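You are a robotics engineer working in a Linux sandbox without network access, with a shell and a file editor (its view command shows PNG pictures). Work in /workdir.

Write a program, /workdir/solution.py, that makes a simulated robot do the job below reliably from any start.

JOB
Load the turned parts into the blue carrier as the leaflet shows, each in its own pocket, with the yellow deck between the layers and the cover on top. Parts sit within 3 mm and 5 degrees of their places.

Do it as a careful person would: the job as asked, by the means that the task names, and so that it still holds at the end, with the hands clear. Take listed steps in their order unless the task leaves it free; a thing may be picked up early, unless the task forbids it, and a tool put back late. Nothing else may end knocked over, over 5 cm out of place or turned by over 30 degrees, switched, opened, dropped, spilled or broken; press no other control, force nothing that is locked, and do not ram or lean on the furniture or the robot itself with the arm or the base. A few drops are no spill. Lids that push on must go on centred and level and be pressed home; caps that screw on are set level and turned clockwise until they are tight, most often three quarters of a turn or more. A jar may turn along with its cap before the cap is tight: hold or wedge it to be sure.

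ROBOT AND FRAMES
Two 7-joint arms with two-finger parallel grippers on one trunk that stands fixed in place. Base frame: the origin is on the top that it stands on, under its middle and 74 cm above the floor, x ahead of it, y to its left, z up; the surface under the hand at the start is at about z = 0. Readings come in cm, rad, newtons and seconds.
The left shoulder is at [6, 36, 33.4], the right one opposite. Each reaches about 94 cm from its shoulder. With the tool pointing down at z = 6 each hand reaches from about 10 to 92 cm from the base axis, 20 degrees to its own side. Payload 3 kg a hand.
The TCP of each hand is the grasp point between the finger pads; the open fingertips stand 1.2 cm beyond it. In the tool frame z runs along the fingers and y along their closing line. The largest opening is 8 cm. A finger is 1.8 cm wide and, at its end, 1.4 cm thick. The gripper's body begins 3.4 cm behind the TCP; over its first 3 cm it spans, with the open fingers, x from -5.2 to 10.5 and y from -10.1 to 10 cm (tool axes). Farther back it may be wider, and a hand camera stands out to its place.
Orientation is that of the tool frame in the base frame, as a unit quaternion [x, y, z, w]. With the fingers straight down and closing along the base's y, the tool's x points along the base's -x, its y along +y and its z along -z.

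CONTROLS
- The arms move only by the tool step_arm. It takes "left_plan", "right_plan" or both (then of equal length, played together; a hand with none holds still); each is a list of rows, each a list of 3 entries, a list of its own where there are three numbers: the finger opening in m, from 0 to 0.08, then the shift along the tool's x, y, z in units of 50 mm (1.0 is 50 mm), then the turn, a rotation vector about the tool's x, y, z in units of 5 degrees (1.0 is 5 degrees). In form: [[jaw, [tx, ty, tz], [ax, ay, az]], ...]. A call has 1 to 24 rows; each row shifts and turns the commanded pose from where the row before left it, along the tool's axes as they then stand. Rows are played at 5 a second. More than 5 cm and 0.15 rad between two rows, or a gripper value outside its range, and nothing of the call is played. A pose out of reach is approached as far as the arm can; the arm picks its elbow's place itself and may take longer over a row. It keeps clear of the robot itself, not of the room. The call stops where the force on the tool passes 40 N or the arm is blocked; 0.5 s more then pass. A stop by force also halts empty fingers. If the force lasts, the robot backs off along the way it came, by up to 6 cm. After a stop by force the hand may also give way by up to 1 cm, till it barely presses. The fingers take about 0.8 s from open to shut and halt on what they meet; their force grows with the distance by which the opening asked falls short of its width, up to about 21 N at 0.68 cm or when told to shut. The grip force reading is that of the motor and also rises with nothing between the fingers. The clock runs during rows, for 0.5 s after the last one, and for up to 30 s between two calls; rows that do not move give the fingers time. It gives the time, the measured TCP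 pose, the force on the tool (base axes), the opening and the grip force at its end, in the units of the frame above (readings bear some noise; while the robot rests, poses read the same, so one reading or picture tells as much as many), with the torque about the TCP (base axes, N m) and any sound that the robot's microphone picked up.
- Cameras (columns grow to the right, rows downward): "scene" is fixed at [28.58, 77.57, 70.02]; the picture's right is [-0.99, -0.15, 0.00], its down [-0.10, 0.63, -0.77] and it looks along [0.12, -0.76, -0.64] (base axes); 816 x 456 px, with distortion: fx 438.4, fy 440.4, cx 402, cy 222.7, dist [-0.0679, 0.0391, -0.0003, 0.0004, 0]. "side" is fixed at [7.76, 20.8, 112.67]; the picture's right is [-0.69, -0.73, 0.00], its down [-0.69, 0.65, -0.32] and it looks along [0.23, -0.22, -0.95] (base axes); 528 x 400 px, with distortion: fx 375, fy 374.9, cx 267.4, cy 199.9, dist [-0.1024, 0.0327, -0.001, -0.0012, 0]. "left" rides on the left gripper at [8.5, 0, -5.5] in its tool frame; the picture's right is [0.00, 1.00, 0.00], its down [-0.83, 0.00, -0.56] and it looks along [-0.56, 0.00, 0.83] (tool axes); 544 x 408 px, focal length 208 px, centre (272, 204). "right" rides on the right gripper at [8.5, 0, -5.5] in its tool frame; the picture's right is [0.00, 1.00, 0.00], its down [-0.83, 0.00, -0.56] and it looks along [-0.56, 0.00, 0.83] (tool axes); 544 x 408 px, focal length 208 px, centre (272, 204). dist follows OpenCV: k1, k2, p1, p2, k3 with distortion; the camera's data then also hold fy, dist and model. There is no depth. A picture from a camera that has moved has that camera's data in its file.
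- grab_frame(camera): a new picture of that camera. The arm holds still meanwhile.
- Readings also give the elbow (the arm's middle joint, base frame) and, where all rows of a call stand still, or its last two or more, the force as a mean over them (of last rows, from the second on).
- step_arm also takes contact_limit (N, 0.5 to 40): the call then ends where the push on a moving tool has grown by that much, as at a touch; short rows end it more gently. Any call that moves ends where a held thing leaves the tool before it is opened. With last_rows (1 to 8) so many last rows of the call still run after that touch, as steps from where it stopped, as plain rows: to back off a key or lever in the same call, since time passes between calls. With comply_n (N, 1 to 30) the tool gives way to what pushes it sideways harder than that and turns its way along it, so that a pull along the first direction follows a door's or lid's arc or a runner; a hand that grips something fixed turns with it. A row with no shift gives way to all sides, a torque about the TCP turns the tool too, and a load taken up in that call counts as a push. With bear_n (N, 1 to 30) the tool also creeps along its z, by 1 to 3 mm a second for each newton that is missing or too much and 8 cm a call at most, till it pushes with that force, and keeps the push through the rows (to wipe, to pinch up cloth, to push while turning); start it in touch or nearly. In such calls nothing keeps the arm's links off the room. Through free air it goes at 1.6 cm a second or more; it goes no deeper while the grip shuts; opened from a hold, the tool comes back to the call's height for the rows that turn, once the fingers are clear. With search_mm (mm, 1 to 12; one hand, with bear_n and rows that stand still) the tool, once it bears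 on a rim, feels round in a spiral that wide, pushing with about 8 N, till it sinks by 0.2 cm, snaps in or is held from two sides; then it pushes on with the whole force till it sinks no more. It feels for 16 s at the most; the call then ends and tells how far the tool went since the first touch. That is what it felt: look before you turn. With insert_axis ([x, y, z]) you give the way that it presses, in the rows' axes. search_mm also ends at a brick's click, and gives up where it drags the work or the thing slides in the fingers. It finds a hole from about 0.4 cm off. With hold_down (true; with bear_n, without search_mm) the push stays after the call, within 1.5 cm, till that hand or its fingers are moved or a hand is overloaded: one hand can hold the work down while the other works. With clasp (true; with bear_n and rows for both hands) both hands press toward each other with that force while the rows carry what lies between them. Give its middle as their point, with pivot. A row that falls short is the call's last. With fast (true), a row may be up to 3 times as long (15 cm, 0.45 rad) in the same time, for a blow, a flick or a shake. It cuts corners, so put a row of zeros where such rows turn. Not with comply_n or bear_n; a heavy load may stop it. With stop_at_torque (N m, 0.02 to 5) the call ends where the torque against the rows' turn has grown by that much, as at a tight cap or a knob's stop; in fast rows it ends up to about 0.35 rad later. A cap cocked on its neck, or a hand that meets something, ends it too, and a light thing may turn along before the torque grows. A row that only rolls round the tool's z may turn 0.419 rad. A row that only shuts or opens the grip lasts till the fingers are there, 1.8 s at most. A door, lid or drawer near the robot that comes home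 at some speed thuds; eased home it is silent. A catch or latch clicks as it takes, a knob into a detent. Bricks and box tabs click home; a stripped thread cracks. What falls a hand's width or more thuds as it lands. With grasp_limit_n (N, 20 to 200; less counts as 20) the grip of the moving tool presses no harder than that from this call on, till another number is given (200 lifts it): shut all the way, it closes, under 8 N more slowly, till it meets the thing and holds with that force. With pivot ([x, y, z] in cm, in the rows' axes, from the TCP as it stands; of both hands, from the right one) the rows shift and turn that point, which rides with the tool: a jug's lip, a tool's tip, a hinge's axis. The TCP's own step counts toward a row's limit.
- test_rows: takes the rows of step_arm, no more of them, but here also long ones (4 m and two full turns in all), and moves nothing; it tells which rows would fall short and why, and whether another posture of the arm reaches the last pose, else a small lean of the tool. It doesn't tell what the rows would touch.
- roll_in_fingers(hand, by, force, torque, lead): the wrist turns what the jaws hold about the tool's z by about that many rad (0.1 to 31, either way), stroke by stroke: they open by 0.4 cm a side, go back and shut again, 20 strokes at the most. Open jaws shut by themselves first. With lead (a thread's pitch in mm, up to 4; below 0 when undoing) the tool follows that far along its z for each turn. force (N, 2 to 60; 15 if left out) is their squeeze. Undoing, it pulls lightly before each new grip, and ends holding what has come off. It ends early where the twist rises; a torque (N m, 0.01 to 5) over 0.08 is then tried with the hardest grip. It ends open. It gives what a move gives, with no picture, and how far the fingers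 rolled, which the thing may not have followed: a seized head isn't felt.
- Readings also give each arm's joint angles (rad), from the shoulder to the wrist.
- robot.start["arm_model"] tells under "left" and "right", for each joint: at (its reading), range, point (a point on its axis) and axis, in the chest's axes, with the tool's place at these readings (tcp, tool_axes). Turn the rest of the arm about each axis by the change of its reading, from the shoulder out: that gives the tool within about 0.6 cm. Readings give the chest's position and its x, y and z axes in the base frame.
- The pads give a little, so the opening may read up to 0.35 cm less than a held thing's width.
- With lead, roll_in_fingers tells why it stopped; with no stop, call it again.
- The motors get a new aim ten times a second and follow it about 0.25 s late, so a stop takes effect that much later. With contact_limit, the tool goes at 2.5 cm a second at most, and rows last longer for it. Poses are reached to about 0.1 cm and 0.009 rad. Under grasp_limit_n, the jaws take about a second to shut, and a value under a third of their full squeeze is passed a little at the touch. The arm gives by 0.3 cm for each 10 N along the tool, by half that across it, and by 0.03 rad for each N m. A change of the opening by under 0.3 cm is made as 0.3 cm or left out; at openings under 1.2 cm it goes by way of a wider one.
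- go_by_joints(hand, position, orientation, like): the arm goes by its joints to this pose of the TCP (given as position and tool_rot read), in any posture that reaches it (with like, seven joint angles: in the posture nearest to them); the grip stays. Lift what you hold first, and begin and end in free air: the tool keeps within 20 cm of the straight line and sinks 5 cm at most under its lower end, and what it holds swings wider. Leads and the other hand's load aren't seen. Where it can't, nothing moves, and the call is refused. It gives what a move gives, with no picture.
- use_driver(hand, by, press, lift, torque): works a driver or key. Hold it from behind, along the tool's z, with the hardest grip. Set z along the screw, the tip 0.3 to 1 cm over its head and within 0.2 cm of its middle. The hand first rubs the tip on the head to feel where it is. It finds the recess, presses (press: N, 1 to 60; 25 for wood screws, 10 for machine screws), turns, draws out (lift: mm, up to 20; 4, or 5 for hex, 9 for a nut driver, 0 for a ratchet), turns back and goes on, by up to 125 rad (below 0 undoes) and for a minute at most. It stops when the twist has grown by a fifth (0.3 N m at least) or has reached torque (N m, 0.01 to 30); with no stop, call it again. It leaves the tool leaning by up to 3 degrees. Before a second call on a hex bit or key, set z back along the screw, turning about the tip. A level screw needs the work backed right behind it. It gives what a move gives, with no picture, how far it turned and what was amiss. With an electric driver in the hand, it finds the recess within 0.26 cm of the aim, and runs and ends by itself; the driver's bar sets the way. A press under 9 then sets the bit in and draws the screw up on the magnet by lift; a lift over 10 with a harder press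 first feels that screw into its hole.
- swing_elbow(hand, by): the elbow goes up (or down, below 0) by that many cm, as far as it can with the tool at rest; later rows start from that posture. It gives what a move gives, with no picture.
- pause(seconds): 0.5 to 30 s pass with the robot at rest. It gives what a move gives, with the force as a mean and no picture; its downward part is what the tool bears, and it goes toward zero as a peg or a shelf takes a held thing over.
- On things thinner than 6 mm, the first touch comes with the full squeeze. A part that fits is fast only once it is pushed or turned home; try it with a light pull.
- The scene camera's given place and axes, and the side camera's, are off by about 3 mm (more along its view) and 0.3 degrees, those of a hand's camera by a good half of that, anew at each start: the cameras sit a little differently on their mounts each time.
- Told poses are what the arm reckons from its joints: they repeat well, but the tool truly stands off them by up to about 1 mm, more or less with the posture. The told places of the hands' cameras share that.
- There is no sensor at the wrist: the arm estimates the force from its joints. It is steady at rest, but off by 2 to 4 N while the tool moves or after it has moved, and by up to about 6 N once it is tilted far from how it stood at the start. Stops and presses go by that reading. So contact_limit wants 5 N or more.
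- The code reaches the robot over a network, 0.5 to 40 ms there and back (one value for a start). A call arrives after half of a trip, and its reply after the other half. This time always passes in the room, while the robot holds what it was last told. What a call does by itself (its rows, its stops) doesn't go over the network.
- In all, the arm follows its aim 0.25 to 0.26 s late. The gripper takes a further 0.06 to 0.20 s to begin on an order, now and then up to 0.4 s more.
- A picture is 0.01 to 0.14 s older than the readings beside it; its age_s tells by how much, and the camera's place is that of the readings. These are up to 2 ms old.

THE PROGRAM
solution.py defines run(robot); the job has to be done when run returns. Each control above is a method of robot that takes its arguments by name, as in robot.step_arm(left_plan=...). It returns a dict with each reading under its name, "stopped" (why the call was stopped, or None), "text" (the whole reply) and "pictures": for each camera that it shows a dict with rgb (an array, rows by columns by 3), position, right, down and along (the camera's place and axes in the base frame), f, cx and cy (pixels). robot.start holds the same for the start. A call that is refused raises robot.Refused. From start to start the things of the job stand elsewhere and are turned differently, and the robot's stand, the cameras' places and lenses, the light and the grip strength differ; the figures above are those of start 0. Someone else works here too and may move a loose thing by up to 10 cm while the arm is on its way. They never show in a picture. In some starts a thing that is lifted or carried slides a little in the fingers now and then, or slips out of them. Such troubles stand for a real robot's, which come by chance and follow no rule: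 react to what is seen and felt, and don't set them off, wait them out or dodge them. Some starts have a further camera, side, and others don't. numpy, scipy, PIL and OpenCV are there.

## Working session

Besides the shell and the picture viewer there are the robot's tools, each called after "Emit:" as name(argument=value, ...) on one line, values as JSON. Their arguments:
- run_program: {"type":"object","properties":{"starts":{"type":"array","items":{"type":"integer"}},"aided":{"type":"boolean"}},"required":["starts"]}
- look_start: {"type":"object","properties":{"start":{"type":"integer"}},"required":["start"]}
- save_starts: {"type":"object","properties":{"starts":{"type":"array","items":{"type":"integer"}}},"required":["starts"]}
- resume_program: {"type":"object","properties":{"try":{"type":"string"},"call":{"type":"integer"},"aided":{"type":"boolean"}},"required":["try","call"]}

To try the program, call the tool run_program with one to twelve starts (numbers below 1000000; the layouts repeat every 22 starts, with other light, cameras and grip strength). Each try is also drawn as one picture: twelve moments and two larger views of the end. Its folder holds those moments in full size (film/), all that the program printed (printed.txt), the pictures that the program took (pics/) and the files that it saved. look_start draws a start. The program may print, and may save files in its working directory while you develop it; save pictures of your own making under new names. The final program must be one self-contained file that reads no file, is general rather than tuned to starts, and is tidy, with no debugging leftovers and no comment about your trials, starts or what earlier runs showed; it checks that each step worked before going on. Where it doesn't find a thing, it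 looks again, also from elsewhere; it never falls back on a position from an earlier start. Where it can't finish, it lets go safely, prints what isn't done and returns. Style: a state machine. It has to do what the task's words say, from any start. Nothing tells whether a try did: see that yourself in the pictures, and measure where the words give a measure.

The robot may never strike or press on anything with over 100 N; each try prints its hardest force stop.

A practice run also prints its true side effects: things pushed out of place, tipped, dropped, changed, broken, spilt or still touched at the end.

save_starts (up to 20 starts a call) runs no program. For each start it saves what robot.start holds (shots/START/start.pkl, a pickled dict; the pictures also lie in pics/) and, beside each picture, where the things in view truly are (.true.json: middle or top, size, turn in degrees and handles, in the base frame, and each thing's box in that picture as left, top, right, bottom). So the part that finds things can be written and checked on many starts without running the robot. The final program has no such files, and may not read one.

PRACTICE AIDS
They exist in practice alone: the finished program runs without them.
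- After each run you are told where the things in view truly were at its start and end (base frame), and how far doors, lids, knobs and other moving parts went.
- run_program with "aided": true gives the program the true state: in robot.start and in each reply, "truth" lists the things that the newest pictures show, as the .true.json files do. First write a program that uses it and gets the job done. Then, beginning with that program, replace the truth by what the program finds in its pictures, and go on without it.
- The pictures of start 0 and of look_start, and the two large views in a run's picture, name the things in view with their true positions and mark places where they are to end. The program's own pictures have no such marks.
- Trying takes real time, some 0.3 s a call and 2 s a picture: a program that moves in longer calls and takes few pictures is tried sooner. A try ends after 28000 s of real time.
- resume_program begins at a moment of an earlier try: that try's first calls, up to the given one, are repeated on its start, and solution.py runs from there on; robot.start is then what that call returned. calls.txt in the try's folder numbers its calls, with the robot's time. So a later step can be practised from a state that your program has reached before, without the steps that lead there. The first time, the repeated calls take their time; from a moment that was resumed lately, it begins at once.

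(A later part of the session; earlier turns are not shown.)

```bash
cd /workdir && cat src/d_arm.py src/e_world.py
```

```text
# --------------------------------------------------------------------------------------------
# An arm
# --------------------------------------------------------------------------------------------

class Kinematics:
    """The chain of joints of one arm. Its methods take and give stacks of postures and poses."""

    def __init__(self, start, name):
        model = start["arm_model"][name]
        chest = make_pose(start["chest position"], np.array(start["chest axes"]).T)
        self.rest = np.array(model["at"])
        self.low, self.high = np.array(model["range"]).T
        self.points = apply(chest, np.array(model["point"]))
        self.axes = unit(np.array(model["axis"]) @ chest[:3, :3].T)
        self.tool = chest @ make_pose(model["tcp"], np.array(model["tool_axes"]).T)
        self.shoulder = self.points[0]
        self.inward = np.sign(self.axes[0, 2])

    def forward(self, postures):
        """The tool's poses, and the points and axes of the joints."""
        angles = (np.atleast_2d(postures) - self.rest)[..., None, None]
        cross = np.cross(np.eye(3), self.axes[:, None])
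        turns = np.eye(3) + np.sin(angles) * cross + (1 - np.cos(angles)) * (cross @ cross)
        frame = np.tile(np.eye(4), (len(angles), 1, 1))
        points, axes = [], []
        for joint in range(7):
            points.append(frame[:, :3, :3] @ self.points[joint] + frame[:, :3, 3])
            axes.append(frame[:, :3, :3] @ self.axes[joint])
            frame[:, :3, :3] = frame[:, :3, :3] @ turns[:, joint]
            frame[:, :3, 3] = points[-1] - frame[:, :3, :3] @ self.points[joint]
        return frame @ self.tool, np.stack(points, 1), np.stack(axes, 1)

    def solve(self, poses, seeds=None):
        """Postures with the elbow up for these poses, and whether each reaches its pose."""
        poses = np.reshape(poses, (-1, 4, 4))
        postures = np.tile([0, 0, 0, 2.3, 0, 0.84, 0], (len(poses), 1))
        bearing = heading((poses[:, :3, 3] - self.shoulder).T)
        yaw = heading(poses[:, :3, 1].T) - np.pi / 2
        middle = (self.low[6] + self.high[6]) / 2
        postures[:, 0] = self.inward * bearing
        postures[:, 6] = middle + wrap(self.inward * (bearing - yaw) - middle)
        if seeds is not None:
            postures[:] = seeds
        freedom = np.array([1, 1, 0.25, 1, 1, 1, 1])
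        for _ in range(40):
            tools, points, axes = self.forward(postures)
            miss = np.c_[(poses[:, :3, 3] - tools[:, :3, 3]) / 30,
                         turn_vector(poses[:, :3, :3] @ tools[:, :3, :3].transpose(0, 2, 1))]
            effect = np.concatenate([np.cross(axes, tools[:, None, :3, 3] - points) / 30, axes], 2)
            effect *= freedom[:, None]
            gram = effect.transpose(0, 2, 1) @ effect + 1e-3 * np.eye(6)
            step = freedom * (effect @ np.linalg.solve(gram, miss[..., None]))[..., 0]
            step /= np.maximum(1, np.abs(step).max(axis=1, keepdims=True) / 0.4)
            postures = np.clip(postures + step, self.low + 0.04, self.high - 0.04)
        return postures, norm(miss) < 2e-3

    def links(self, posture):
        """Spheres (x, y, z, radius) round the links from the shoulder to the wrist."""
        _, (points,), (axes,) = self.forward(posture)
        shoulder, upper_arm, elbow, wrist = points[[1, 2, 3, 5]]
        lines = [(shoulder, upper_arm), (upper_arm, wrist), (elbow, wrist)]
        lines += [(points[joint] - 6 * axes[joint], points[joint] + 6 * axes[joint])
                  for joint in (1, 3, 5)]
        return as_spheres(np.concatenate([np.linspace(*line, 7) for line in lines]), 6.7)


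class Arm:
    """Moves one arm and keeps its readings."""

    def __init__(self, robot, name):
        self.robot, self.name = robot, name
        self.chain = Kinematics(robot.start, name)
        self.foot = self.chain.shoulder * [1, 1, 0]
        self.parking = self.posed(-65 * DEG, 42.0, 33.0, 15 * DEG)
        self.parked_links = self.chain.links(self.chain.solve(self.parking)[0])
        self.mount_error = np.zeros(3)
        self.read(robot.start)
        self.aim, self.jaw = self.pose, min(self.width, 8.0)

    def read(self, reply):
        """Take the readings from a reply, and tell whether its call ran to its end."""
        rotation = Rotation.from_quat(reply[self.name + "_tool_rot"]).as_matrix()
        self.pose = make_pose(reply[self.name + "_position"], rotation)
        self.posture = np.array(reply[self.name + "_joint angles"])
        self.width = reply[self.name + "_width"]
        return not reply["stopped"]

    def rows(self, start, goal, step):
        change = difference(goal, start)
        count = int(max(1, np.ceil(norm(change[:3]) / step), np.ceil(norm(change[3:]) / 0.12)))
        axes = [displaced(start, change * index / count)[:3, :3] for index in range(count)]
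        return [[self.jaw / 100, (change[:3] @ frame / count / 5).tolist(),
                 (change[3:] @ frame / count / (5 * DEG)).tolist()] for frame in axes]

    def still_rows(self, count):
        return [[self.jaw / 100, [0, 0, 0], [0, 0, 0]]] * count

    def play(self, rows, **options):
        return all(self.read(self.robot.step_arm(**{self.name + "_plan": rows[first:first + 24]}, **options))
                   for first in range(0, len(rows), 24))

    def move(self, *poses, step=3.0, **options):
        """Go straight from pose to pose, and tell whether the arm got to the last one."""
        rows = [row for leg in zip((self.aim, *poses), poses) for row in self.rows(*leg, step)]
        unstopped = self.play(rows, **options)
        miss = difference(self.pose, poses[-1])
        arrived = unstopped and norm(miss[:3]) < 0.4
        self.aim = displaced(poses[-1], miss / 2) if arrived else self.pose
        return arrived

    def feel(self, goal, force=9.0, step=2.0):
        """Go slowly toward a pose until something is touched, and tell whether nothing was."""
        return self.move(goal, step=step, contact_limit=force)

    def feel_round(self):
        """Bear down and feel round in a small spiral, until what is held sinks in."""
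        self.play(self.still_rows(2), bear_n=12, search_mm=3, insert_axis=(-self.aim[2, :3]).tolist())
        self.aim = self.pose

    def swing(self, goal, posture):
        """Go by the joints to a pose and a posture, or else in rows along the same way."""
        try:
            arrived = self.read(self.robot.go_by_joints(
                hand=self.name, position=goal[:3, 3].tolist(), like=posture.tolist(),
                orientation=Rotation.from_matrix(goal[:3, :3]).as_quat().tolist()))
        except self.robot.Refused:
            return self.move(*self.chain.forward(np.linspace(self.posture, posture, 6)[1:-1])[0], goal)
        self.aim = self.pose
        return arrived

    def set_jaw(self, opening):
        """Move the fingers alone."""
        self.jaw = float(np.clip(opening, 0.0, 8.0))
        self.play(self.still_rows(1))

    def look(self):
        self.read(self.robot.pause(seconds=0.5))
        picture = self.robot.grab_frame(camera=self.name)["pictures"][self.name]
        return View(picture, self)

    def calibrate(self, views):
        """Find how far the camera sits off its told place, from where it shows the open pads."""
        errors = []
        for view in views:
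            fit = fit_pose(Pads(view.opening), view.tool, view, np.ones_like(view.unhidden),
                           NO_TURN, (10, 6, 3, 2))
            if fit.good:
                errors.append(view.axes @ difference(view.tool, fit.pose)[:3])
        if errors:
            self.mount_error = self.mount_error + np.median(errors, axis=0)

    def works_at(self, places):
        """Whether the arm works with ease at these places, with its fingers straight down."""
        radius = norm((places - self.foot)[..., :2])
        return (radius > 34) & (radius < 68)

    def posed(self, bearing, radius, height, pitch):
        """A pose that faces away from the arm's foot; a positive bearing is toward the other arm."""
        yaw = self.chain.inward * bearing
        return make_pose(self.foot + radius * turn(yaw * Z) @ X + height * Z, tool_rotation(yaw, pitch))


# --------------------------------------------------------------------------------------------
# What is known of the table
# --------------------------------------------------------------------------------------------

WHOLE_AREA = (np.array([-12.0, -100.0]), np.array([85.0, 100.0]))
FOOT_SPHERES = np.array([*((0, 0, z, 8.2) for z in range(0, 36, 3)),
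                         *((x, 0, z, 7.0) for x in (-4, -8) for z in (0, 5)),
                         *((x, y * (7.5 + x / 6), 0, 2.0) for x in range(-12, 2, 2) for y in (-1, 1))])
STAND_SPHERES = np.array([(-max(0, z - 9) / 2, 0, z, 5.5) for z in range(0, 48, 3)], float)


class World:
    """The things of the job, and what else takes up room."""

    def __init__(self, arms):
        self.arms = arms
        self.things = []
        self.fixed = np.concatenate([STAND_SPHERES, *(FOOT_SPHERES + [*arm.foot, 0] for arm in arms)])
        self.clutter = np.empty((0, 4))
        self.open_table = np.empty((0, 3))

    def other(self, arm):
        return self.arms[arm is self.arms[0]]

    def plate(self, shape):
        return next((thing for thing in self.things if thing.shape is shape), None)

    def loose(self, shapes):
        return [thing for thing in self.things if thing.shape in shapes and not thing.seat]

    def lacks(self, shape):
        needed = sum(seat.shape is shape for layer in LAYERS for seat in layer)
        return sum(thing.shape is shape for thing in self.things) < needed

    def gauge(self):
        """The topmost plate of the carrier, which tells where the carrier is."""
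        mounted = [plate for plate in map(self.plate, (COVER, DECK)) if plate and plate.seat]
        return mounted[0] if mounted else self.plate(BASE)

    def seat_pose(self, seat):
        return self.plate(BASE).pose @ seat.pose

    def occupant(self, seat):
        return next((thing for thing in self.things if thing.seat is seat), None)

    def full_layers(self):
        full = [all(map(self.occupant, layer)) for layer in LAYERS]
        return [*full, False].index(False)

    def open_seats(self):
        """The empty seats of the lowest layer that has any."""
        empty = ([seat for seat in layer if not self.occupant(seat)] for layer in LAYERS)
        return next(filter(None, empty), [])

    def put(self, thing, pose):
        """Note a thing's pose. The carrier and all that is in it move as one."""
        thing.pose = pose
        if thing.seat:
            self.plate(BASE).pose = pose @ inverse(thing.seat.pose)
        for other in self.things:
            if other.seat:
                other.pose = self.seat_pose(other.seat)

    def is_taken(self, place, unless=()):
        """Whether the robot or a thing that is already known stands at this place."""
        for thing in self.things:
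            local = np.abs(apply(inverse(thing.pose), place))
            if isinstance(thing.shape, Plate):
                inside = local[0] < thing.shape.half_length and local[1] < thing.shape.half_width
            else:
                inside = norm(local) < 3.0
            if inside and thing not in unless:
                return True
        return np.any(norm(self.fixed[:, :3] - place) < self.fixed[:, 3] + 1)

    def obstacles(self, arm, unless=()):
        """Spheres on all that is in an arm's way. The other arm is parked, and gets a wide berth."""
        other = self.other(arm)
        spheres = [self.fixed, FOOT_SPHERES + [*other.foot, 1.8], other.parked_links + [0, 0, 0, 2.8]]
        spheres += [as_spheres(solid) for thing in self.things if thing not in unless
                    for solid in thing.solids]
        return np.concatenate(spheres)

    # Measuring -------------------------------------------------------------------------------

    def mask(self, view, thing):
        """The pixels in which nothing that is known hides a thing's top."""
        level = thing.solids[0][:, 2].max()
        solids = [solid for other in self.things if other is not thing for solid in other.solids]
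        if isinstance(thing.shape, Plate):
            solids += thing.solids[1:]
        return view.without(np.maximum(solid, [-np.inf, -np.inf, level]) for solid in solids
                            if solid[:, 2].max() > level + 0.3)

    def measure(self, thing, view, spread=ON_TABLE, reaches=NEAR):
        """Fit a thing's pose near where it is thought to be."""
        return fit_pose(thing.shape, thing.pose, view, self.mask(view, thing), spread, reaches)

    def confirm(self, thing, views, spread=ON_TABLE):
        """The best fit in any one of the three views that look most steeply at a thing."""
        steepest = sorted(views, key=lambda view: -view.steepness(thing.place))[:3]
        fits = [self.measure(thing, view, spread) for view in steepest if view.steepness(thing.place) > 0.55]
        return max(fits, key=lambda fit: (fit.good, fit.count * fit.share, fit.shown), default=Fit(thing.pose))

    def track(self, thing, view, spread=ON_TABLE):
        """Measure a thing where it should be, and tell whether it is there."""
        for reaches in (NEAR, FAR):
            fit = self.measure(thing, view, spread, reaches)
            if fit.good:
                self.put(thing, fit.pose)
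                return True
        return False

    # Taking stock ----------------------------------------------------------------------------

    def take_stock(self, views, area):
        """Bring up to date all that these views show of an area."""
        for thing in self.loose((*PARTS, DECK, COVER)):
            if np.all((area[0] < thing.place[:2]) & (thing.place[:2] < area[1])):
                if thing.fallen or self.confirm(thing, views).refuted:
                    self.things.remove(thing)
        due = {seat.shape: seat for seat in self.open_seats()}
        for shape in (COVER, DECK):
            if self.lacks(shape) and not (shape in due and self.check_seat(due[shape], views)):
                pose = self.find_plate(shape, views, area)
                if pose is not None:
                    self.things.append(Thing(shape, pose))
                elif shape in due:
                    self.add_fallen([shape], views, area)
        if self.find_carrier(views, area):
            for seat in POCKETS_OF.get(self.gauge().shape, ()):
                self.check_seat(seat, views)
        self.add_standing_parts(views, area)
        self.add_fallen([shape for shape in PARTS if self.lacks(shape)], views, area)

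    def find_plate(self, shape, views, area, level=0.0):
        """The pose of a plate that lies flat at that level, or None."""
        carrier = [thing for thing in self.things if thing.seat or thing.shape is BASE]
        unless = carrier if level or shape is BASE else ()
        for pose in search_plate(shape, views, area, level):
            known, trial = self.plate(shape), copy(self)
            if known and known.pose[:3, 0] @ pose[:3, 0] < 0:
                pose = pose @ spin(np.pi)
            trial.things = [copy(thing) for thing in self.things] + [Thing(shape, pose)] * (not known)
            trial.put(trial.plate(shape), pose)
            fit = trial.confirm(trial.plate(shape), views)
            if fit.good and abs(fit.pose[2, 3] - level) < 0.6 and not self.is_taken(pose[:3, 3], unless):
                return fit.pose
        return None

    def find_carrier(self, views, area):
        """Measure the carrier where it was, or else look for it. Tells whether it was found."""
        gauge = self.gauge() or Thing(BASE, np.eye(4))
        level = gauge.seat.pose[2, 3] if gauge.seat else 0.0
        fit = self.confirm(gauge, views)
        in_place = fit.good and abs(fit.pose[2, 3] - level) < 0.6
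        pose = fit.pose if in_place else self.find_plate(gauge.shape, views, area, level)
        if pose is None:
            if gauge.seat and not any(map(self.occupant, POCKETS_OF.get(gauge.shape, ()))):
                self.things.remove(gauge)
            return False
        if gauge not in self.things:
            self.things.append(gauge)
        self.put(gauge, pose)
        return True

    def check_seat(self, seat, views):
        """Tell whether the views show a seat filled. What they show of it is noted."""
        known = self.occupant(seat)
        thing = known or Thing(seat.shape, self.seat_pose(seat), seat)
        fit = self.confirm(thing, views, FREE if isinstance(seat.shape, Plate) else LEVEL)
        distance = min(norm(thing.place - view.eye) for view in views)
        miss = difference(fit.pose, thing.pose)
        filled = fit.good and norm(miss[:3]) < 0.15 + 0.01 * distance and tilt(fit.pose) < 2 * DEG
        if filled and not known:
            self.things.append(thing)
        if known and not filled and (fit.good or fit.refuted):
            self.things.remove(thing)
        return filled

    def add_standing_parts(self, views, area):
        """Note the parts that stand on the table and are not yet known."""
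        for shape, pose in search_parts(views, area):
            if self.lacks(shape) and not self.is_taken(pose[:3, 3]):
                fit = self.confirm(Thing(shape, pose), views)
                if fit.good and abs(fit.pose[2, 3]) < 0.6:
                    self.things.append(Thing(shape, fit.pose))

    def unexplained(self, shape, views, unless=None):
        """For each view: 1 where a shape's colour shows, -1 where it doesn't, 0 on known things."""
        solids = [solid for thing in self.things if thing is not unless
                  for solid in thing.solids[isinstance(thing.shape, Plate) and thing.shape.colour != shape.colour:]]
        return [(view, (2 * view.colours[shape.colour] - 1) * view.without(solids)) for view in views]

    def add_fallen(self, shapes, views, area):
        """Look for one thing of these shapes that lies or leans anyhow."""

    def map_clutter(self, views):
        """Take as clutter what no view sees through to the bare table or to a known thing."""
        cell, levels = 1.5, np.arange(3, 28, 3.0)
        grid = TopView(WHOLE_AREA, cell).grid
        seen = np.zeros(grid.shape[:2], bool)
        free = np.zeros((len(levels), *seen.shape), bool)
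        known = [solid for thing in self.things for solid in thing.solids]
        known += [sphere[:3] + (sphere[3] + 1) * np.r_[spokes(12), [Z]] for sphere in self.fixed]
        for view in views:
            clear = np.maximum(view.colours["table"], 1 - view.without(known)) * view.unhidden
            seen |= sample(view.unhidden, view.project(grid)) > 0.5
            for index, level in enumerate(levels):
                free[index:] |= sample(clear, view.project(grid + level * Z)) > 0.5
        solid = binary_opening(~free & seen, np.ones((1, 2, 2)))
        index, row, column = np.nonzero(solid & ~binary_erosion(solid, border_value=1))
        self.clutter = as_spheres(grid[row, column] + levels[index, None] * Z, cell)
        self.open_table = grid[binary_erosion(seen & ~solid[0], iterations=5)]
```

```bash
cd /workdir && cat src/f_plan.py
```

```text
# --------------------------------------------------------------------------------------------
# Planning
# --------------------------------------------------------------------------------------------

TRAVEL_HEIGHT = 19.0    # of the TCP: a held thing then clears the carrier's posts
APPROACH_GAP = 1.8      # how much wider than a thing the fingers are opened to take it
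RELEASE_GAP = 0.9       # and to let go of it
LEAST_CLEARANCE = 0.25
REGRASP_COST = 8.0
YAWS = np.arange(0, 360, 7.5) * DEG
HALF_TURNS = np.array([0, np.pi])
PITCHES = np.array([0, 12, -12, 20, -20, 35, 45, 55]) * DEG


def clearance(tool, boxes, spheres):
    """The least distance between boxes in the tool's frame and spheres."""
    spheres = spheres[norm(spheres[:, :3] - apply(tool, -10 * Z)) < 28 + spheres[:, 3]]
    if not len(spheres):
        return np.inf
    low, high = np.array(boxes).transpose(1, 0, 2)
    local = apply(inverse(tool), spheres[:, :3])[:, None]
    return np.min(norm(local - np.clip(local, low, high)) - spheres[:, 3:])


def sphere_clearance(some, others):
    if not len(others):
        return np.inf
    return np.min(cdist(some[:, :3], others[:, :3]) - some[:, 3:] - others[:, 3])


def hold(shape, pitch):
    """The tool's pose in the frame of an upright thing that it grips along the thing's x."""
    return make_pose((shape.grip_height + 0.4 * abs(pitch)) * Z, tool_rotation(np.pi / 2, pitch))


def pitch_to_erect(axis):
    """The pitch that stands up a held thing with this axis (in the tool's frame), and the lean left."""
    wanted = np.arctan2(axis[0], -axis[2])
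    pitch = np.clip(wanted, -28 * DEG, 55 * DEG)
    return pitch, abs(wanted - pitch)


def tightness(gap):
    return max(0.0, 3 / max(gap, LEAST_CLEARANCE) - 1.2)


@dataclass
class Goal:
    """A pose of the tool, which is reached from straight above with the fingers this far open."""
    arm: Arm
    tool: np.ndarray
    cost: float = 0.0
    target: object = None
    opening: float = 0.0
    posture: np.ndarray = None
    gap: float = np.inf

    @property
    def hover(self):
        return at_height(self.tool, max(TRAVEL_HEIGHT, self.tool[2, 3]))

    def is_like(self, other):
        change = difference(self.tool, other.tool)
        return self.arm is other.arm and norm(change[:3]) < 3 and norm(change[3:]) < 30 * DEG


class Planner:
    """Chooses among poses of the tool by reach, room and what has already failed."""

    def __init__(self, world):
        self.world = world
        self.failed = []

    def best(self, goals, opening, floor=0.0, unless=()):
        """The cheapest of one arm's goals that it reaches with room for the hand, or None."""
        boxes = [*HAND_BOXES, *finger_boxes(opening)]
        outline = np.concatenate([corners(box) for box in boxes])
        goals = [goal for goal in goals if apply(goal.tool, outline)[:, 2].min() > floor + 0.1]
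        if not goals:
            return None
        arm = goals[0].arm
        low, low_reached = arm.chain.solve([goal.tool for goal in goals])
        high, high_reached = arm.chain.solve([goal.hover for goal in goals], low)
        slack = np.minimum(np.minimum(low, high) - arm.chain.low, arm.chain.high - np.maximum(low, high))
        costs = np.array([goal.cost + 4 * sum(map(goal.is_like, self.failed)) for goal in goals])
        costs += 0.2 * np.abs(high - arm.posture).max(axis=1) + 4 * np.maximum(0.35 - slack.min(axis=1), 0)
        obstacles = self.world.obstacles(arm, unless)
        obstacles = obstacles[obstacles[:, 2] + obstacles[:, 3] > floor + 0.2]
        foreign = obstacles[norm(obstacles[:, :2] - arm.foot[:2]) > 13]
        best = None
        for index in np.argsort(costs):
            if best and costs[index] >= best.cost:
                break
            if not (low_reached[index] and high_reached[index]):
                continue
            goal, links = goals[index], arm.chain.links(low[index])
            way = [goal.tool, shifted(goal.tool, 4 * Z), goal.hover]
            goal.gap = min(sphere_clearance(np.r_[links, arm.chain.links(high[index])], foreign),
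                           *(clearance(tool, boxes, obstacles) for tool in way))
            if goal.gap < LEAST_CLEARANCE:
                continue
            clutter_gap = min(sphere_clearance(links[-7:], self.world.clutter),
                              clearance(goal.tool, boxes, self.world.clutter))
            goal.cost = costs[index] + tightness(goal.gap) + tightness(clutter_gap)
            goal.opening, goal.posture = opening, high[index]
            goal.gaps = goal.gap, clutter_gap  # DEV
            if not best or goal.cost < best.cost:
                best = goal
        return best

    def viewpoint(self, arm, place, offset):
        """A pose from which the hand's camera sees a place, from about that far to the side."""
        goals = []
        steps = np.arange(-24, 25, 6)
        for x, y, yaw, pitch in product(steps, steps, (-60, 0, 60), (0, 25, 50)):
            point = np.array([place[0] + x, place[1] + y, TRAVEL_HEIGHT + 3])
            tool = make_pose(point, tool_rotation(heading(point - arm.foot) + yaw * DEG, pitch * DEG))
            eye = apply(tool, CAMERA_PLACE)
            off_centre = np.arccos(unit(place - eye) @ tool[:3, :3] @ CAMERA_BEST_GAZE)
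            if off_centre < 25 * DEG:
                goals.append(Goal(arm, tool, norm((eye - place - offset)[:2]) / 4 + 5 * off_centre))
        return self.best(goals, 8.0)

    def grasp(self, arm, thing, pitch):
        """The best way for an arm to take a thing with the hand at this pitch."""
        shape = thing.shape
        stretch = max(0.0, norm(thing.place - arm.foot) - 62) / 6
        if thing.fallen and shape in PARTS:
            middle = apply(thing.pose, shape.steps[0][1] / 2 * Z)
            yaws = YAWS if tilt(thing.pose) < 15 * DEG else heading(thing.pose[:3, 2]) + HALF_TURNS
            goals = []
            for yaw, end in product(yaws, (1, -1) if len(shape.steps) == 1 else (1,)):
                axis, rotation = end * thing.pose[:3, 2], tool_rotation(yaw, pitch)
                lean = pitch_to_erect(axis @ rotation)[1]
                goals.append(Goal(arm, make_pose(middle + 0.8 * axis + 0.3 * Z, rotation),
                                  stretch + 20 * max(0.0, lean - 15 * DEG), thing))
            return self.best(goals, 2 * shape.radius + APPROACH_GAP, unless=[thing])
        goals = [Goal(arm, thing.pose @ spin(angle) @ hold(shape, pitch), stretch, thing)
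                 for angle in (YAWS if shape in PARTS else HALF_TURNS)]
        return self.best(goals, shape.grip_width + APPROACH_GAP, unless=[thing])

    def next_grasp(self, things, idle_arm=None):
        """The best of all grasps of these things, counting what it takes to seat them."""
        best = None
        for pitch, arm, shape in product(PITCHES, self.world.arms, (*PARTS, DECK, COVER)):
            awkwardness = (arm is idle_arm) + bool(pitch) + max(4 * pitch, -9 * pitch)
            if best and best.cost < awkwardness + 1.0:
                continue
            goals = [self.grasp(arm, thing, pitch) for thing in things if thing.shape is shape]
            goal = min(filter(None, goals), key=lambda goal: goal.cost, default=None)
            if goal:
                due = any(seat.shape is shape for seat in self.world.open_seats())
                if due and not (goal.target.fallen and shape in PARTS):
                    seating = self.seating(arm, goal.target, inverse(hold(shape, pitch)))
                    goal.cost += REGRASP_COST * (not seating)
                goal.cost += awkwardness
                if not best or goal.cost < best.cost:
                    best = goal
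        return best

    def hemmed_in(self):
        """The loose parts of the upper layer that are hard to get at once the deck is on."""
        later = copy(self.world)
        later.things = [later.plate(BASE), *(Thing(seat.shape, later.seat_pose(seat), seat)
                                             for seat in LAYERS[0] + LAYERS[1])]
        parts = self.world.loose((BUSH, SPIGOT))
        grasps = [Planner(later).next_grasp([part]) for part in parts]
        return [part for part, grasp in zip(parts, grasps) if not grasp or grasp.gap < 0.6]

    def seating(self, arm, thing, in_hand):
        """The best open seat for a held thing, and the tool's pose there."""
        if tilt(in_hand) < 150 * DEG:
            return None
        shape, gauge, other = thing.shape, self.world.gauge(), self.world.other(arm)
        goals = []
        for seat, angle in product(self.world.open_seats(), YAWS if shape in PARTS else HALF_TURNS):
            if seat.shape is shape:
                tool = self.world.seat_pose(seat) @ spin(angle) @ inverse(in_hand)
                behind_fingers = (gauge.place - tool[:3, 3]) @ tool[:3, 0] < -2
                goals.append(Goal(arm, tool, 0.4 * behind_fingers + 2.5 * other.works_at(tool[:3, 3]), seat))
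        floor = gauge.place[2] + gauge.shape.thickness
        return self.best(goals, shape.grip_width + RELEASE_GAP, floor, [thing])

    def setting_down(self, arm, thing, in_hand, near):
        """A pose for setting a held thing on the table, where an arm can take it on to its seat."""
        spots = self.world.open_table[arm.works_at(self.world.open_table)]
        others = np.concatenate([self.world.obstacles(arm, [thing]), self.world.clutter])
        others = others[others[:, 2] < 4] * [1, 1, 0, 1]
        room = np.min(cdist(spots, others[:, :3]) - others[:, 3], axis=1)
        shared = np.all([taker.works_at(spots) for taker in self.world.arms], axis=0)
        costs = np.maximum(12 - room, 0) / 2 + norm(spots - near[:3, 3]) / 20 - shared
        spots = spots[[index for index in np.argsort(costs) if room[index] > 5]]
        if thing.shape not in PARTS:
            spots = np.r_[[near[:3, 3] * [1, 1, 0]], spots]
        pitch = pitch_to_erect(in_hand[:3, 2])[0]
        body = apply(in_hand, thing.shape.solids[0])
        while len(spots):
            goals = []
            for yaw in heading(near[:3, 1]) + YAWS:
                rotation = tool_rotation(yaw, pitch)
                points = body @ rotation.T
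                tool = make_pose(spots[0] - [*points.mean(axis=0)[:2], points[:, 2].min()], rotation)
                if clearance(tool @ in_hand, [thing.shape.box], others) > 0.5:
                    goals.append(Goal(arm, tool))
            goal = self.best(goals, min(arm.width + APPROACH_GAP, 8.0), unless=[thing])
            if goal and thing.shape not in PARTS:
                return goal
            onward = goal and self.next_grasp([Thing(thing.shape, make_pose(spots[0]))])
            if onward and onward.cost < REGRASP_COST:
                return goal
            spots = spots[norm(spots - spots[0]) > 8]
        return None

    def route(self, arm, pose, posture, held=None):
        """Legs (pose, posture) by which the arm can swing to a pose, the clearest of a few."""
        boxes = [*HAND_BOXES, *finger_boxes(arm.width)]
        if held:
            points = apply(inverse(arm.pose), np.concatenate(held.solids))
            boxes.append((points.min(axis=0), points.max(axis=0)))
        obstacles = np.concatenate([self.world.obstacles(arm, [held]), self.world.clutter])
        halfway = (arm.posture + posture) / 2
        turned = arm.chain.forward(halfway)[0][0]
        outward = unit((turned[:3, 3] - arm.foot) * [1, 1, 0])
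        middle = (arm.pose[:3, 3] + pose[:3, 3]) / 2
        radius = max((middle - arm.foot) @ outward, 36.0)
        vias = [make_pose(arm.foot + radius * outward + (middle[2] + rise) * Z, turned[:3, :3])
                for rise in (1, 7, 14)]
        routes = [[(via, via_posture), (pose, posture)]
                  for via, via_posture, reached in zip(vias, *arm.chain.solve(vias, halfway)) if reached]
        if norm(turned[:3, 3] - middle) < 12 or not routes:
            routes.insert(0, [(pose, posture)])
        wanted = min(2.0, *(clearance(end, boxes, obstacles) - 0.3 for end in (arm.pose, pose)))
        gaps = []
        for legs in routes:
            postures = [arm.posture] + [leg[1] for leg in legs]
            way = np.concatenate([np.linspace(a, b, 12) for a, b in zip(postures, postures[1:])])
            gaps.append(min(clearance(tool, boxes, obstacles) for tool in arm.chain.forward(way)[0]))
            if gaps[-1] >= max(wanted, LEAST_CLEARANCE):
                break
        return routes[int(np.argmax(gaps))]
```

```bash
cd /workdir && cat src/g_job.py src/z_dev.py; n=$(cat src/[a-z]_*.py | wc -l); tail -n +$n solution.py
```

```text
# --------------------------------------------------------------------------------------------
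# The job
# --------------------------------------------------------------------------------------------

SURVEY_POSES = np.array([(60 * DEG, 40.0, 33.0, 30 * DEG),      # bearing, radius, height, pitch
                         (28 * DEG, 50.0, 33.0, 15 * DEG),
                         (-5 * DEG, 47.0, 33.0, 25 * DEG),
                         (-52 * DEG, 37.0, 33.0, 30 * DEG)])
SEATED_WITHIN = 0.25
MOST_SURVEYS = 4        # and steps, since a thing was last seated
MOST_STEPS = 90


class State(Enum):
    BEGIN = auto()
    SURVEY = auto()
    SEARCH = auto()
    CHOOSE = auto()
    APPROACH = auto()
    GRASP = auto()
    CARRY = auto()
    ALIGN = auto()
    INSERT = auto()
    RELEASE = auto()
    SET_DOWN = auto()
    LOST = auto()
    CHECK = auto()
    FINISH = auto()


class Job:
    """The state machine: each state has a method of its name, which returns the next state."""

    def __init__(self, robot):
        self.arms = [Arm(robot, "left"), Arm(robot, "right")]
        self.world = World(self.arms)
        self.planner = Planner(self.world)
        self.thing = None       # the thing that is being worked on
        self.goal = None        # where the tool is to go next
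        self.in_hand = None     # the thing's pose in the tool's frame while it is held
        self.grip_width = 0.0   # how far the fingers are open on it
        self.origin = None      # the pose that it was taken from
        self.doubt = None       # the place that is to be searched
        self.close_views = []   # the views of the last search
        self.checked = 0        # how many layers were seen to be complete
        self.misses = 0         # how often the held thing has missed its seat
        self.surveys = 0

    def run(self):
        state, most_seated, steps = State.BEGIN, 0, 0
        while state is not State.FINISH and steps < MOST_STEPS:
            state = getattr(self, state.name.lower())()
            steps += 1
            seated = sum(bool(thing.seat) for thing in self.world.things)
            if seated > most_seated:
                most_seated, steps, self.surveys = seated, 0, 0
        self.finish()

    # Helpers ---------------------------------------------------------------------------------

    def load(self, arm):
        """What an arm holds, with its pose brought up to date."""
        if self.in_hand is None or arm is not self.arm:
            return None
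        self.thing.pose = arm.pose @ self.in_hand
        return self.thing

    def still_held(self):
        return abs(self.arm.width - self.grip_width + 0.1) < 0.45

    def rise(self, arm, height=TRAVEL_HEIGHT):
        return arm.pose[2, 3] > height - 0.5 or arm.move(at_height(arm.aim, height))

    def swing(self, arm, pose, posture=None):
        """Rise, and go to a pose over the things. Tells whether the arm got there."""
        if posture is None:
            posture = arm.chain.solve(pose)[0][0]
        self.rise(arm)
        return all(arm.swing(*leg) for leg in self.planner.route(arm, pose, posture, self.load(arm)))

    def park(self, arm):
        return norm(difference(arm.pose, arm.parking)) < 1.0 or self.swing(arm, arm.parking)

    def travel(self, arm, pose, posture=None):
        """Swing an arm to a pose, once the other one is out of its way."""
        return self.park(self.world.other(arm)) and self.swing(arm, pose, posture)

    def give_up_goal(self, then):
        """Back off from a goal that could not be reached, so that another one is tried."""
        if self.in_hand is not None and not self.still_held():
            return State.LOST
        self.planner.failed.append(self.goal)
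        self.rise(self.arm)
        return then

    def search_at(self, place):
        self.doubt = place
        return State.SEARCH

    def look_round(self, place):
        """Take stock round a place, seen from three sides."""
        arm = min(self.arms, key=lambda arm: abs(norm((place - arm.foot)[:2]) - 42) - 15 * (arm is self.arm))
        self.rise(arm)
        arm.set_jaw(8.0)
        self.arm, self.close_views = arm, []
        for angle in heading(place - arm.foot) + np.array([-70, 180, 70]) * DEG:
            goal = self.planner.viewpoint(arm, place, 14 * turn(angle * Z) @ X)
            if goal and self.travel(arm, goal.tool, goal.posture):
                self.close_views.append(arm.look())
        self.world.take_stock(self.close_views, (place[:2] - 26, place[:2] + 26))

    def update_hold(self, view):
        """Measure whether the held thing has slid in the fingers, and note how it lies there."""
        thing = self.load(self.arm)
        fits = [self.world.measure(thing, view, FREE, reaches) for reaches in (NEAR, FAR)]
        free = max(fits, key=lambda fit: fit.count)
        if thing.shape in PARTS:
            firm = self.world.measure(thing, view, NO_TURN / 10)
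            slide = difference(firm.pose, thing.pose)[:3] @ view.tool[:3, :3]
            if firm.good and firm.share > free.share - 0.15 and norm(slide) < 0.2:
                self.in_hand = shifted(self.in_hand, slide[1] * Y)
            elif free.good and free.share > 0.8:
                self.in_hand = inverse(view.tool) @ free.pose
        elif free.good:
            self.in_hand = inverse(view.tool) @ free.pose
        self.load(self.arm)

    def seated_tool(self):
        """The tool's pose at which the held thing is in its seat, with the least turn from now."""
        seat = self.world.seat_pose(self.goal.target)
        held = inverse(seat) @ self.arm.aim @ self.in_hand
        yaw = heading(held[:3, 0])
        if self.thing.shape not in PARTS:
            yaw -= wrap(yaw, np.pi)
        return seat @ spin(yaw) @ inverse(self.in_hand)

    def aside(self, distance):
        """A shift that lets the camera see past a held plate."""
        return distance * unit(np.cross(self.goal.tool[:3, 1], Z)) * (self.thing.shape not in PARTS)

    def missed(self):
        """Back off from the seat, to try once more or else to take the thing anew."""
        if not self.still_held():
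            return State.LOST
        self.misses += 1
        self.arm.feel(at_height(self.arm.aim, TRAVEL_HEIGHT), force=25.0)
        return State.CARRY if self.misses < 3 else State.SET_DOWN

    def let_go(self, gap):
        self.load(self.arm)
        self.in_hand = None
        self.arm.set_jaw(self.arm.width + gap)
        self.arm.move(shifted(self.arm.aim, 3 * Z), step=1.0)
        self.rise(self.arm)

    # States ----------------------------------------------------------------------------------

    def begin(self):
        """Bring both hands up and back."""
        for arm in self.arms:
            self.rise(arm, 33.0)
            offset = (arm.pose[:3, 3] - arm.foot) * [1, 1, 0]
            arm.move(shifted(arm.aim, -max(0.0, norm(offset) - 45) * unit(offset)), step=4.5)
        return State.SURVEY

    def survey(self):
        """Look over the whole table with both hands, each time from other places."""
        if self.surveys == MOST_SURVEYS:
            return State.FINISH
        change = np.array([12 * DEG, -4.0, 0, 0]) * (0, 1, -1, 0.5)[self.surveys]
        self.surveys += 1
        views = []
        for arm in (self.arm, self.world.other(self.arm)):
            self.rise(arm)
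            arm.set_jaw(8.0)
            own = [arm.look() for pose in SURVEY_POSES + change if self.travel(arm, arm.posed(*pose))]
            arm.calibrate(own)
            views += own
        self.world.take_stock(views, WHOLE_AREA)
        if not self.world.gauge():
            return State.SURVEY
        self.world.map_clutter(views)
        fallen = [thing for thing in self.world.things if thing.fallen]
        return self.search_at(fallen[0].place) if fallen else State.CHOOSE

    def search(self):
        """Look closely at a place where something is not as it should be."""
        self.look_round(self.doubt)
        return State.SURVEY if any(map(self.world.lacks, (*PARTS, DECK, COVER))) else State.CHOOSE

    def choose(self):
        """Pick the next thing: a fallen one, or one for the lowest open layer, or one in the way."""
        world = self.world
        self.checked = min(self.checked, world.full_layers())
        if self.checked < world.full_layers():
            return State.CHECK
        seats = world.open_seats()
        if not seats:
            return State.FINISH
        fallen = [thing for thing in world.things if thing.fallen]
        early = self.planner.hemmed_in() if seats[0].shape is DECK else []
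        wanted = world.loose([seat.shape for seat in seats])
        neighbours = [part for part in world.loose(PARTS)
                      if any(norm(part.place - thing.place) < 16 for thing in wanted)]
        for things in (fallen, early, wanted, neighbours):
            self.goal = self.planner.next_grasp(things, world.other(self.arm))
            if self.goal:
                self.arm, self.thing, self.misses = self.goal.arm, self.goal.target, 0
                return State.APPROACH
        return State.SURVEY

    def approach(self):
        """Go over the thing and see whether it is still there."""
        arm, thing, goal = self.arm, self.thing, self.goal
        arm.set_jaw(goal.opening)
        if not self.travel(arm, goal.hover, goal.posture):
            return self.give_up_goal(State.CHOOSE)
        view = arm.look()
        if thing.fallen:
            return State.GRASP
        planned = thing.pose
        if not self.world.track(thing, view):
            return self.search_at(thing.place)
        change = difference(thing.pose, planned) * [1, 1, 0, 0, 0, thing.shape not in PARTS]
        goal.tool = displaced(goal.tool, change)
        return State.GRASP if norm(change) < 1.0 else State.CHOOSE

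    def grasp(self):
        """Go down round the thing, see that it is between the fingers, grip it and lift it."""
        arm, thing, goal = self.arm, self.thing, self.goal
        closing = goal.tool[:3, 1]
        if not arm.move(shifted(goal.tool, 5 * unit(Z - closing[2] * closing))):
            return self.give_up_goal(State.CHOOSE)
        if not arm.feel(goal.tool):
            return self.give_up_goal(self.search_at(thing.place))
        if not thing.fallen:
            fit = self.world.measure(thing, arm.look(), LEVEL if thing.shape in PARTS else ON_TABLE)
            if fit.good and norm(difference(fit.pose, thing.pose)) < 0.5:
                thing.pose = displaced(thing.pose, difference(fit.pose, thing.pose) / 2)
            elif not any(map(goal.is_like, self.planner.failed)):
                return self.give_up_goal(State.APPROACH)
        self.grip_width, self.origin = goal.opening - APPROACH_GAP, thing.pose
        arm.set_jaw(0.0)
        if not self.still_held():
            arm.set_jaw(goal.opening)
            return self.give_up_goal(self.search_at(thing.place))
        self.in_hand = inverse(arm.pose) @ thing.pose
        if self.in_hand[2, 2] > 0 and thing.shape in (SPACER, BUSH):
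            self.in_hand = self.in_hand @ make_pose(thing.shape.height * Z, turn(np.pi * X))
        self.in_hand[1, 3] = 0.0
        if arm.move(shifted(arm.aim, 2 * Z), step=0.7):
            self.rise(arm, TRAVEL_HEIGHT + 6 * (thing.fallen and thing.shape not in PARTS))
        if not self.still_held():
            return State.LOST
        return State.SET_DOWN if thing.fallen and thing.shape in PARTS else State.CARRY

    def carry(self):
        """Take the held thing over a seat, and see where the carrier is now."""
        arm, world = self.arm, self.world
        self.goal = self.planner.seating(arm, self.thing, self.in_hand)
        if not self.goal:
            return State.SET_DOWN
        if not self.travel(arm, shifted(self.goal.hover, self.aside(6.0)), self.goal.posture):
            return self.give_up_goal(self.missed())
        view = arm.look()
        if not self.still_held():
            return State.LOST
        self.update_hold(view)
        gauge = world.gauge()
        planned = gauge.place
        if not world.track(gauge, view):
            return self.give_up_goal(self.missed())
        return State.ALIGN if norm(gauge.place - planned) < 1.0 else State.CARRY

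    def align(self):
        """Lower the thing to just above its seat, and measure both once more from close by."""
        arm, gauge = self.arm, self.world.gauge()
        above = (self.goal.target.depth + 1.2) * Z + self.aside(3.0)
        if not arm.feel(shifted(self.seated_tool(), above)):
            return self.missed()
        view = arm.look()
        if not self.still_held():
            return State.LOST
        self.update_hold(view)
        fit = self.world.measure(gauge, view)
        if fit.good:
            self.world.put(gauge, fit.pose)
        return self.missed() if fit.refuted and fit.share < 0.3 else State.INSERT

    def insert(self):
        """Feel the thing down into its seat; if it bears on the rim, feel round for the way in."""
        arm, home = self.arm, self.seated_tool()
        if arm.feel(shifted(home, (self.goal.target.depth + 0.3) * Z), step=0.5):
            arm.feel(shifted(home, -0.3 * Z), step=0.3)
        if self.still_held() and arm.pose[2, 3] - home[2, 3] > SEATED_WITHIN:
            arm.feel_round()
        seated = self.still_held() and arm.pose[2, 3] - home[2, 3] < SEATED_WITHIN
        return State.RELEASE if seated else self.missed()

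    def release(self):
        """Let go, and see that the thing stays in its seat."""
        world, thing, seat = self.world, self.thing, self.goal.target
        self.let_go(RELEASE_GAP)
        view = self.arm.look()
        thing.seat, thing.fallen = seat, False
        world.put(thing, world.seat_pose(seat))
        if thing.shape in PARTS:
            world.track(world.gauge(), view)
        return State.CHOOSE if world.check_seat(seat, [view]) else self.search_at(thing.place)

    def set_down(self):
        """Stand the held thing on a free spot, to take it anew from there."""
        arm, thing = self.arm, self.load(self.arm)
        self.goal = self.planner.setting_down(arm, thing, self.in_hand, self.origin)
        if not self.goal:
            return State.FINISH
        if not self.travel(arm, self.goal.hover, self.goal.posture):
            return self.give_up_goal(State.SET_DOWN)
        if not arm.feel(shifted(self.goal.tool, 1.5 * Z)):
            return self.give_up_goal(State.SET_DOWN)
        arm.feel(shifted(self.goal.tool, -0.5 * Z), force=7.0, step=0.3)
        if not self.still_held():
            return State.LOST
        self.let_go(APPROACH_GAP)
        thing.pose = make_pose(thing.place * [1, 1, 0]) @ spin(heading(thing.pose[:3, 0]))
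        thing.fallen = False
        if not self.world.track(thing, arm.look()):
            return self.search_at(thing.place)
        return self.search_at(self.world.gauge().place) if self.misses else State.CHOOSE

    def lost(self):
        """The thing has slipped out of the fingers: look for it below them."""
        self.in_hand = None
        self.world.things.remove(self.thing)
        self.arm.set_jaw(self.arm.width + RELEASE_GAP)
        return self.search_at(at_height(self.arm.pose, 3.0)[:3, 3])

    def check(self):
        """See that all of a layer is in place, before anything covers it."""
        self.look_round(self.world.gauge().place + 3 * Z)
        self.checked = min(self.checked + 1, self.world.full_layers())
        return State.CHOOSE

    def finish(self):
        """Put down what is still held, take the hands away, and tell how the job stands."""
        if self.in_hand is not None:
            self.arm.feel(at_height(self.arm.aim, 2.0))
            self.let_go(RELEASE_GAP)
        for arm in self.arms:
            self.park(arm)
        if self.checked == len(LAYERS):
            print("The carrier is loaded and covered.")
        else:
            missing = [seat.shape.name for layer in LAYERS for seat in layer if not self.world.occupant(seat)]
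            print("Not done. Not seen in the carrier:", ", ".join(missing))


def run(robot):
    Job(robot).run()


# ---- development hooks
import pickle, time, traceback, os
np.set_printoptions(precision=2, suppress=True, linewidth=200)
_SH={'blue carrier base':BASE,'yellow middle deck':DECK,'blue carrier cover':COVER,'large turned spacer':SPACER,'bored bush':BUSH,'stepped spigot':SPIGOT}
class _Stop(Exception): pass
class _Spy:
    def __init__(s,r,log): s.r=r; s.start=r.start; s.Refused=r.Refused; s.calls=[]; s.log=log; s.clock=0; s.truth=[]; s.n=0; s.pics=0; s.old={}
    def __getattr__(s,n):
        def f(**k):
            t0=time.time()
            try: r=getattr(s.r,n)(**k)
            except s.Refused as e: s.calls.append((n,k,str(e))); s.log('   REFUSED',n,str(e)[:300]); raise
            s.n+=1; s.old[n]=s.old.get(n,0)+time.time()-t0
            c={a:b for a,b in r.items() if a!='pictures'}
            c['pictures']={a:{**b,'rgb':cv2.imencode('.png',np.asarray(b['rgb']))[1]} for a,b in (r.get('pictures') or {}).items()}
            s.calls.append((n,k,c)); s.clock=r.get('clock',s.clock)
            if n=='grab_frame':
                s.truth=r.get('truth') or []; s.pics+=1
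            if r.get('stopped') and n!='grab_frame': s.log('   stop',n,[a for a in k if 'plan' not in a and n=='step_arm'],str(r['stopped'])[:110])
            if 'search_mm' in k or 'bear_n' in k: s.log('   bear:',r['text'].split('\n')[0][:330])
            return r
        return f
def _hook(robot,log):
    spy=_Spy(robot,log); job=Job(spy)
    def terr(shape,pose):
        c=[t for t in spy.truth if _SH.get(t['name']) is shape]
        if not c: return ''
        h=max(s[:,2].max() for s in shape.solids); p=apply(pose,h/2*Z)
        t=min(c,key=lambda t:norm(p-t['centre']))
        return f"true-err {p-t['centre']} tilt {t['tilt']}"
    m=World.measure
    def measure(w,thing,views,*a):
        f=m(w,thing,views,*a)
        if job.now not in('survey','search','check'):
            d=difference(f.pose,thing.pose); log('   fit#%d'%spy.pics,thing.shape.name,f.shown,f.count,'%.2f'%f.share,'' if f.good else 'BAD','d',d[:3],d[3:]/DEG,terr(thing.shape,f.pose))
        return f
    World.measure=measure
    for arm in job.arms:
        def mk(arm,name):
            g=getattr(arm,name)
            def w(goal,*a,**k):
                ok=g(goal,*a,**k); d=difference(arm.pose,goal)
                if name=='feel' or not ok or norm(d[:3])>.3: log('   '+name,arm.name,goal[:3,3],ok,'miss',d[:3],d[3:]/DEG,'w',arm.width,'F',spy.calls[-1][2][arm.name+'_contact_force'] if isinstance(spy.calls[-1][2],dict) else '')
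                return ok
            setattr(arm,name,w)
        mk(arm,'feel'); mk(arm,'swing')
    for st in State:
        def mk(name):
            g=getattr(job,name,None)
            def w():
                job.now=name; t=time.process_time(); t0=t; log(name.upper(),'t=%.0f'%spy.clock,'call',spy.n,'pic',spy.pics)
                r=g()
                if name in('survey','search','check'):
                    for t in job.world.things:
                        if t.fallen: log('   fallen',t.shape.name,t.place,t.pose[:3,2],terr(t.shape,t.pose))
                    log('  ',len(job.world.things),' '.join(f"{t.shape.name}{'*' if t.seat else ''}({t.place[0]:.1f},{t.place[1]:.1f}{',tilt%.0f'%(tilt(t.pose)/DEG) if tilt(t.pose)>.1 else ''})" for t in job.world.things))
                if name in('choose','carry') and r in(State.APPROACH,State.INSERT):
                    G=job.goal; log('  >',job.arm.name,job.thing.shape.name,G.tool[:3,3],'yaw %.0f pitch %.0f cost %.1f'%(heading(G.tool[:3,1])/DEG-90,np.arcsin(G.tool[2,0])/DEG,G.cost),np.array(G.gaps),G.posture,'cpu %.1f'%(time.process_time()-t))
                if name=='grasp' and job.in_hand is not None: log('   width',job.arm.width,'in_hand',job.in_hand[:3,3])
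                job.hist=getattr(job,'hist',[])+[name]
                if job.hist[-24:].count('release')==0 and len(job.hist)>24: raise _Stop()
                if spy.clock>DEV_CLOCK or job.surveys>DEV_SURVEYS: raise _Stop()
                return r
            if g: setattr(job,name,w)
        mk(st.name.lower())
    return spy,job
def run(robot):
    out=open('log.txt','w')
    def log(*a): print(*a,file=out,flush=True)
    spy,job=_hook(robot,log); t=time.time()
    try: job.run()
    except _Stop: print('DEV STOP')
    except Exception: log(traceback.format_exc()); print(traceback.format_exc()[-600:])
    print('clock %.0f real %.0f cpu %.0f calls %d pics %d surveys %d'%(spy.clock,time.time()-t,time.process_time(),spy.n,spy.pics,job.surveys))
    print({a:int(b) for a,b in spy.old.items()},time.strftime('%H:%M:%S'))
    pickle.dump(({a:b for a,b in robot.start.items() if a!='pictures'},spy.calls),open('rec.pkl','wb'))
DEV_CLOCK=900; DEV_SURVEYS=4
DEV_CLOCK=900; DEV_SURVEYS=4
def run(robot):
    out=open('log.txt','w')
    def log(*a): print(*a,file=out,flush=True)
    spy,job=_hook(robot,log); rng=np.random.default_rng(int(abs(robot.start['left_position'][0])*100)); marks=[]
    try:
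        job.begin(); job.survey(); W=job.world
        for n in range(2):
            st=State.CHOOSE
            for _ in range(12):
                st=getattr(job,st.name.lower())()
                if st is State.CHOOSE: break
        for n,shape in enumerate((SPIGOT,BUSH,SPACER,BUSH,SPIGOT,SPACER,DECK if rng.random()<.6 else COVER)):
            job.hist=[]
            job.goal=job.planner.next_grasp(W.loose([shape]))
            job.arm,job.thing=job.goal.arm,job.goal.target; a=job.arm
            if job.approach() is not State.GRASP or job.grasp() is not State.CARRY: continue
            if n<3: p=job.planner.setting_down(a,job.thing,job.in_hand,job.origin).tool[:3,3]; z=8; pit=62
            elif n<6: p=W.plate((DECK,BASE,BASE)[n-3]).place+rng.uniform(-4,4,3); z=12 if n==3 else 19; pit=rng.choice([0,20,55]) if n>3 else rng.choice([0,20])
            else: p=W.plate(BASE).place+rng.uniform(-7,7,3); z=19; pit=10
            T=make_pose((p[0],p[1],21),tool_rotation(heading(p-a.foot)*(n<6),pit*DEG))
            job.travel(a,T); a.feel(at_height(T,z)); a.set_jaw(8); job.in_hand=None; W.things.remove(job.thing)
            ts=W.take_stock; W.take_stock=lambda *a:None
            job.look_round(np.array([p[0],p[1],3])); del W.take_stock
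            marks.append((shape.name,p,spy.pics,len(job.close_views)))
        job.survey()
    except Exception: log(traceback.format_exc()); print(traceback.format_exc()[-600:])
    pickle.dump(marks,open('marks.pkl','wb'))
    pickle.dump(({a:b for a,b in robot.start.items() if a!='pictures'},spy.calls),open('rec.pkl','wb'))
```

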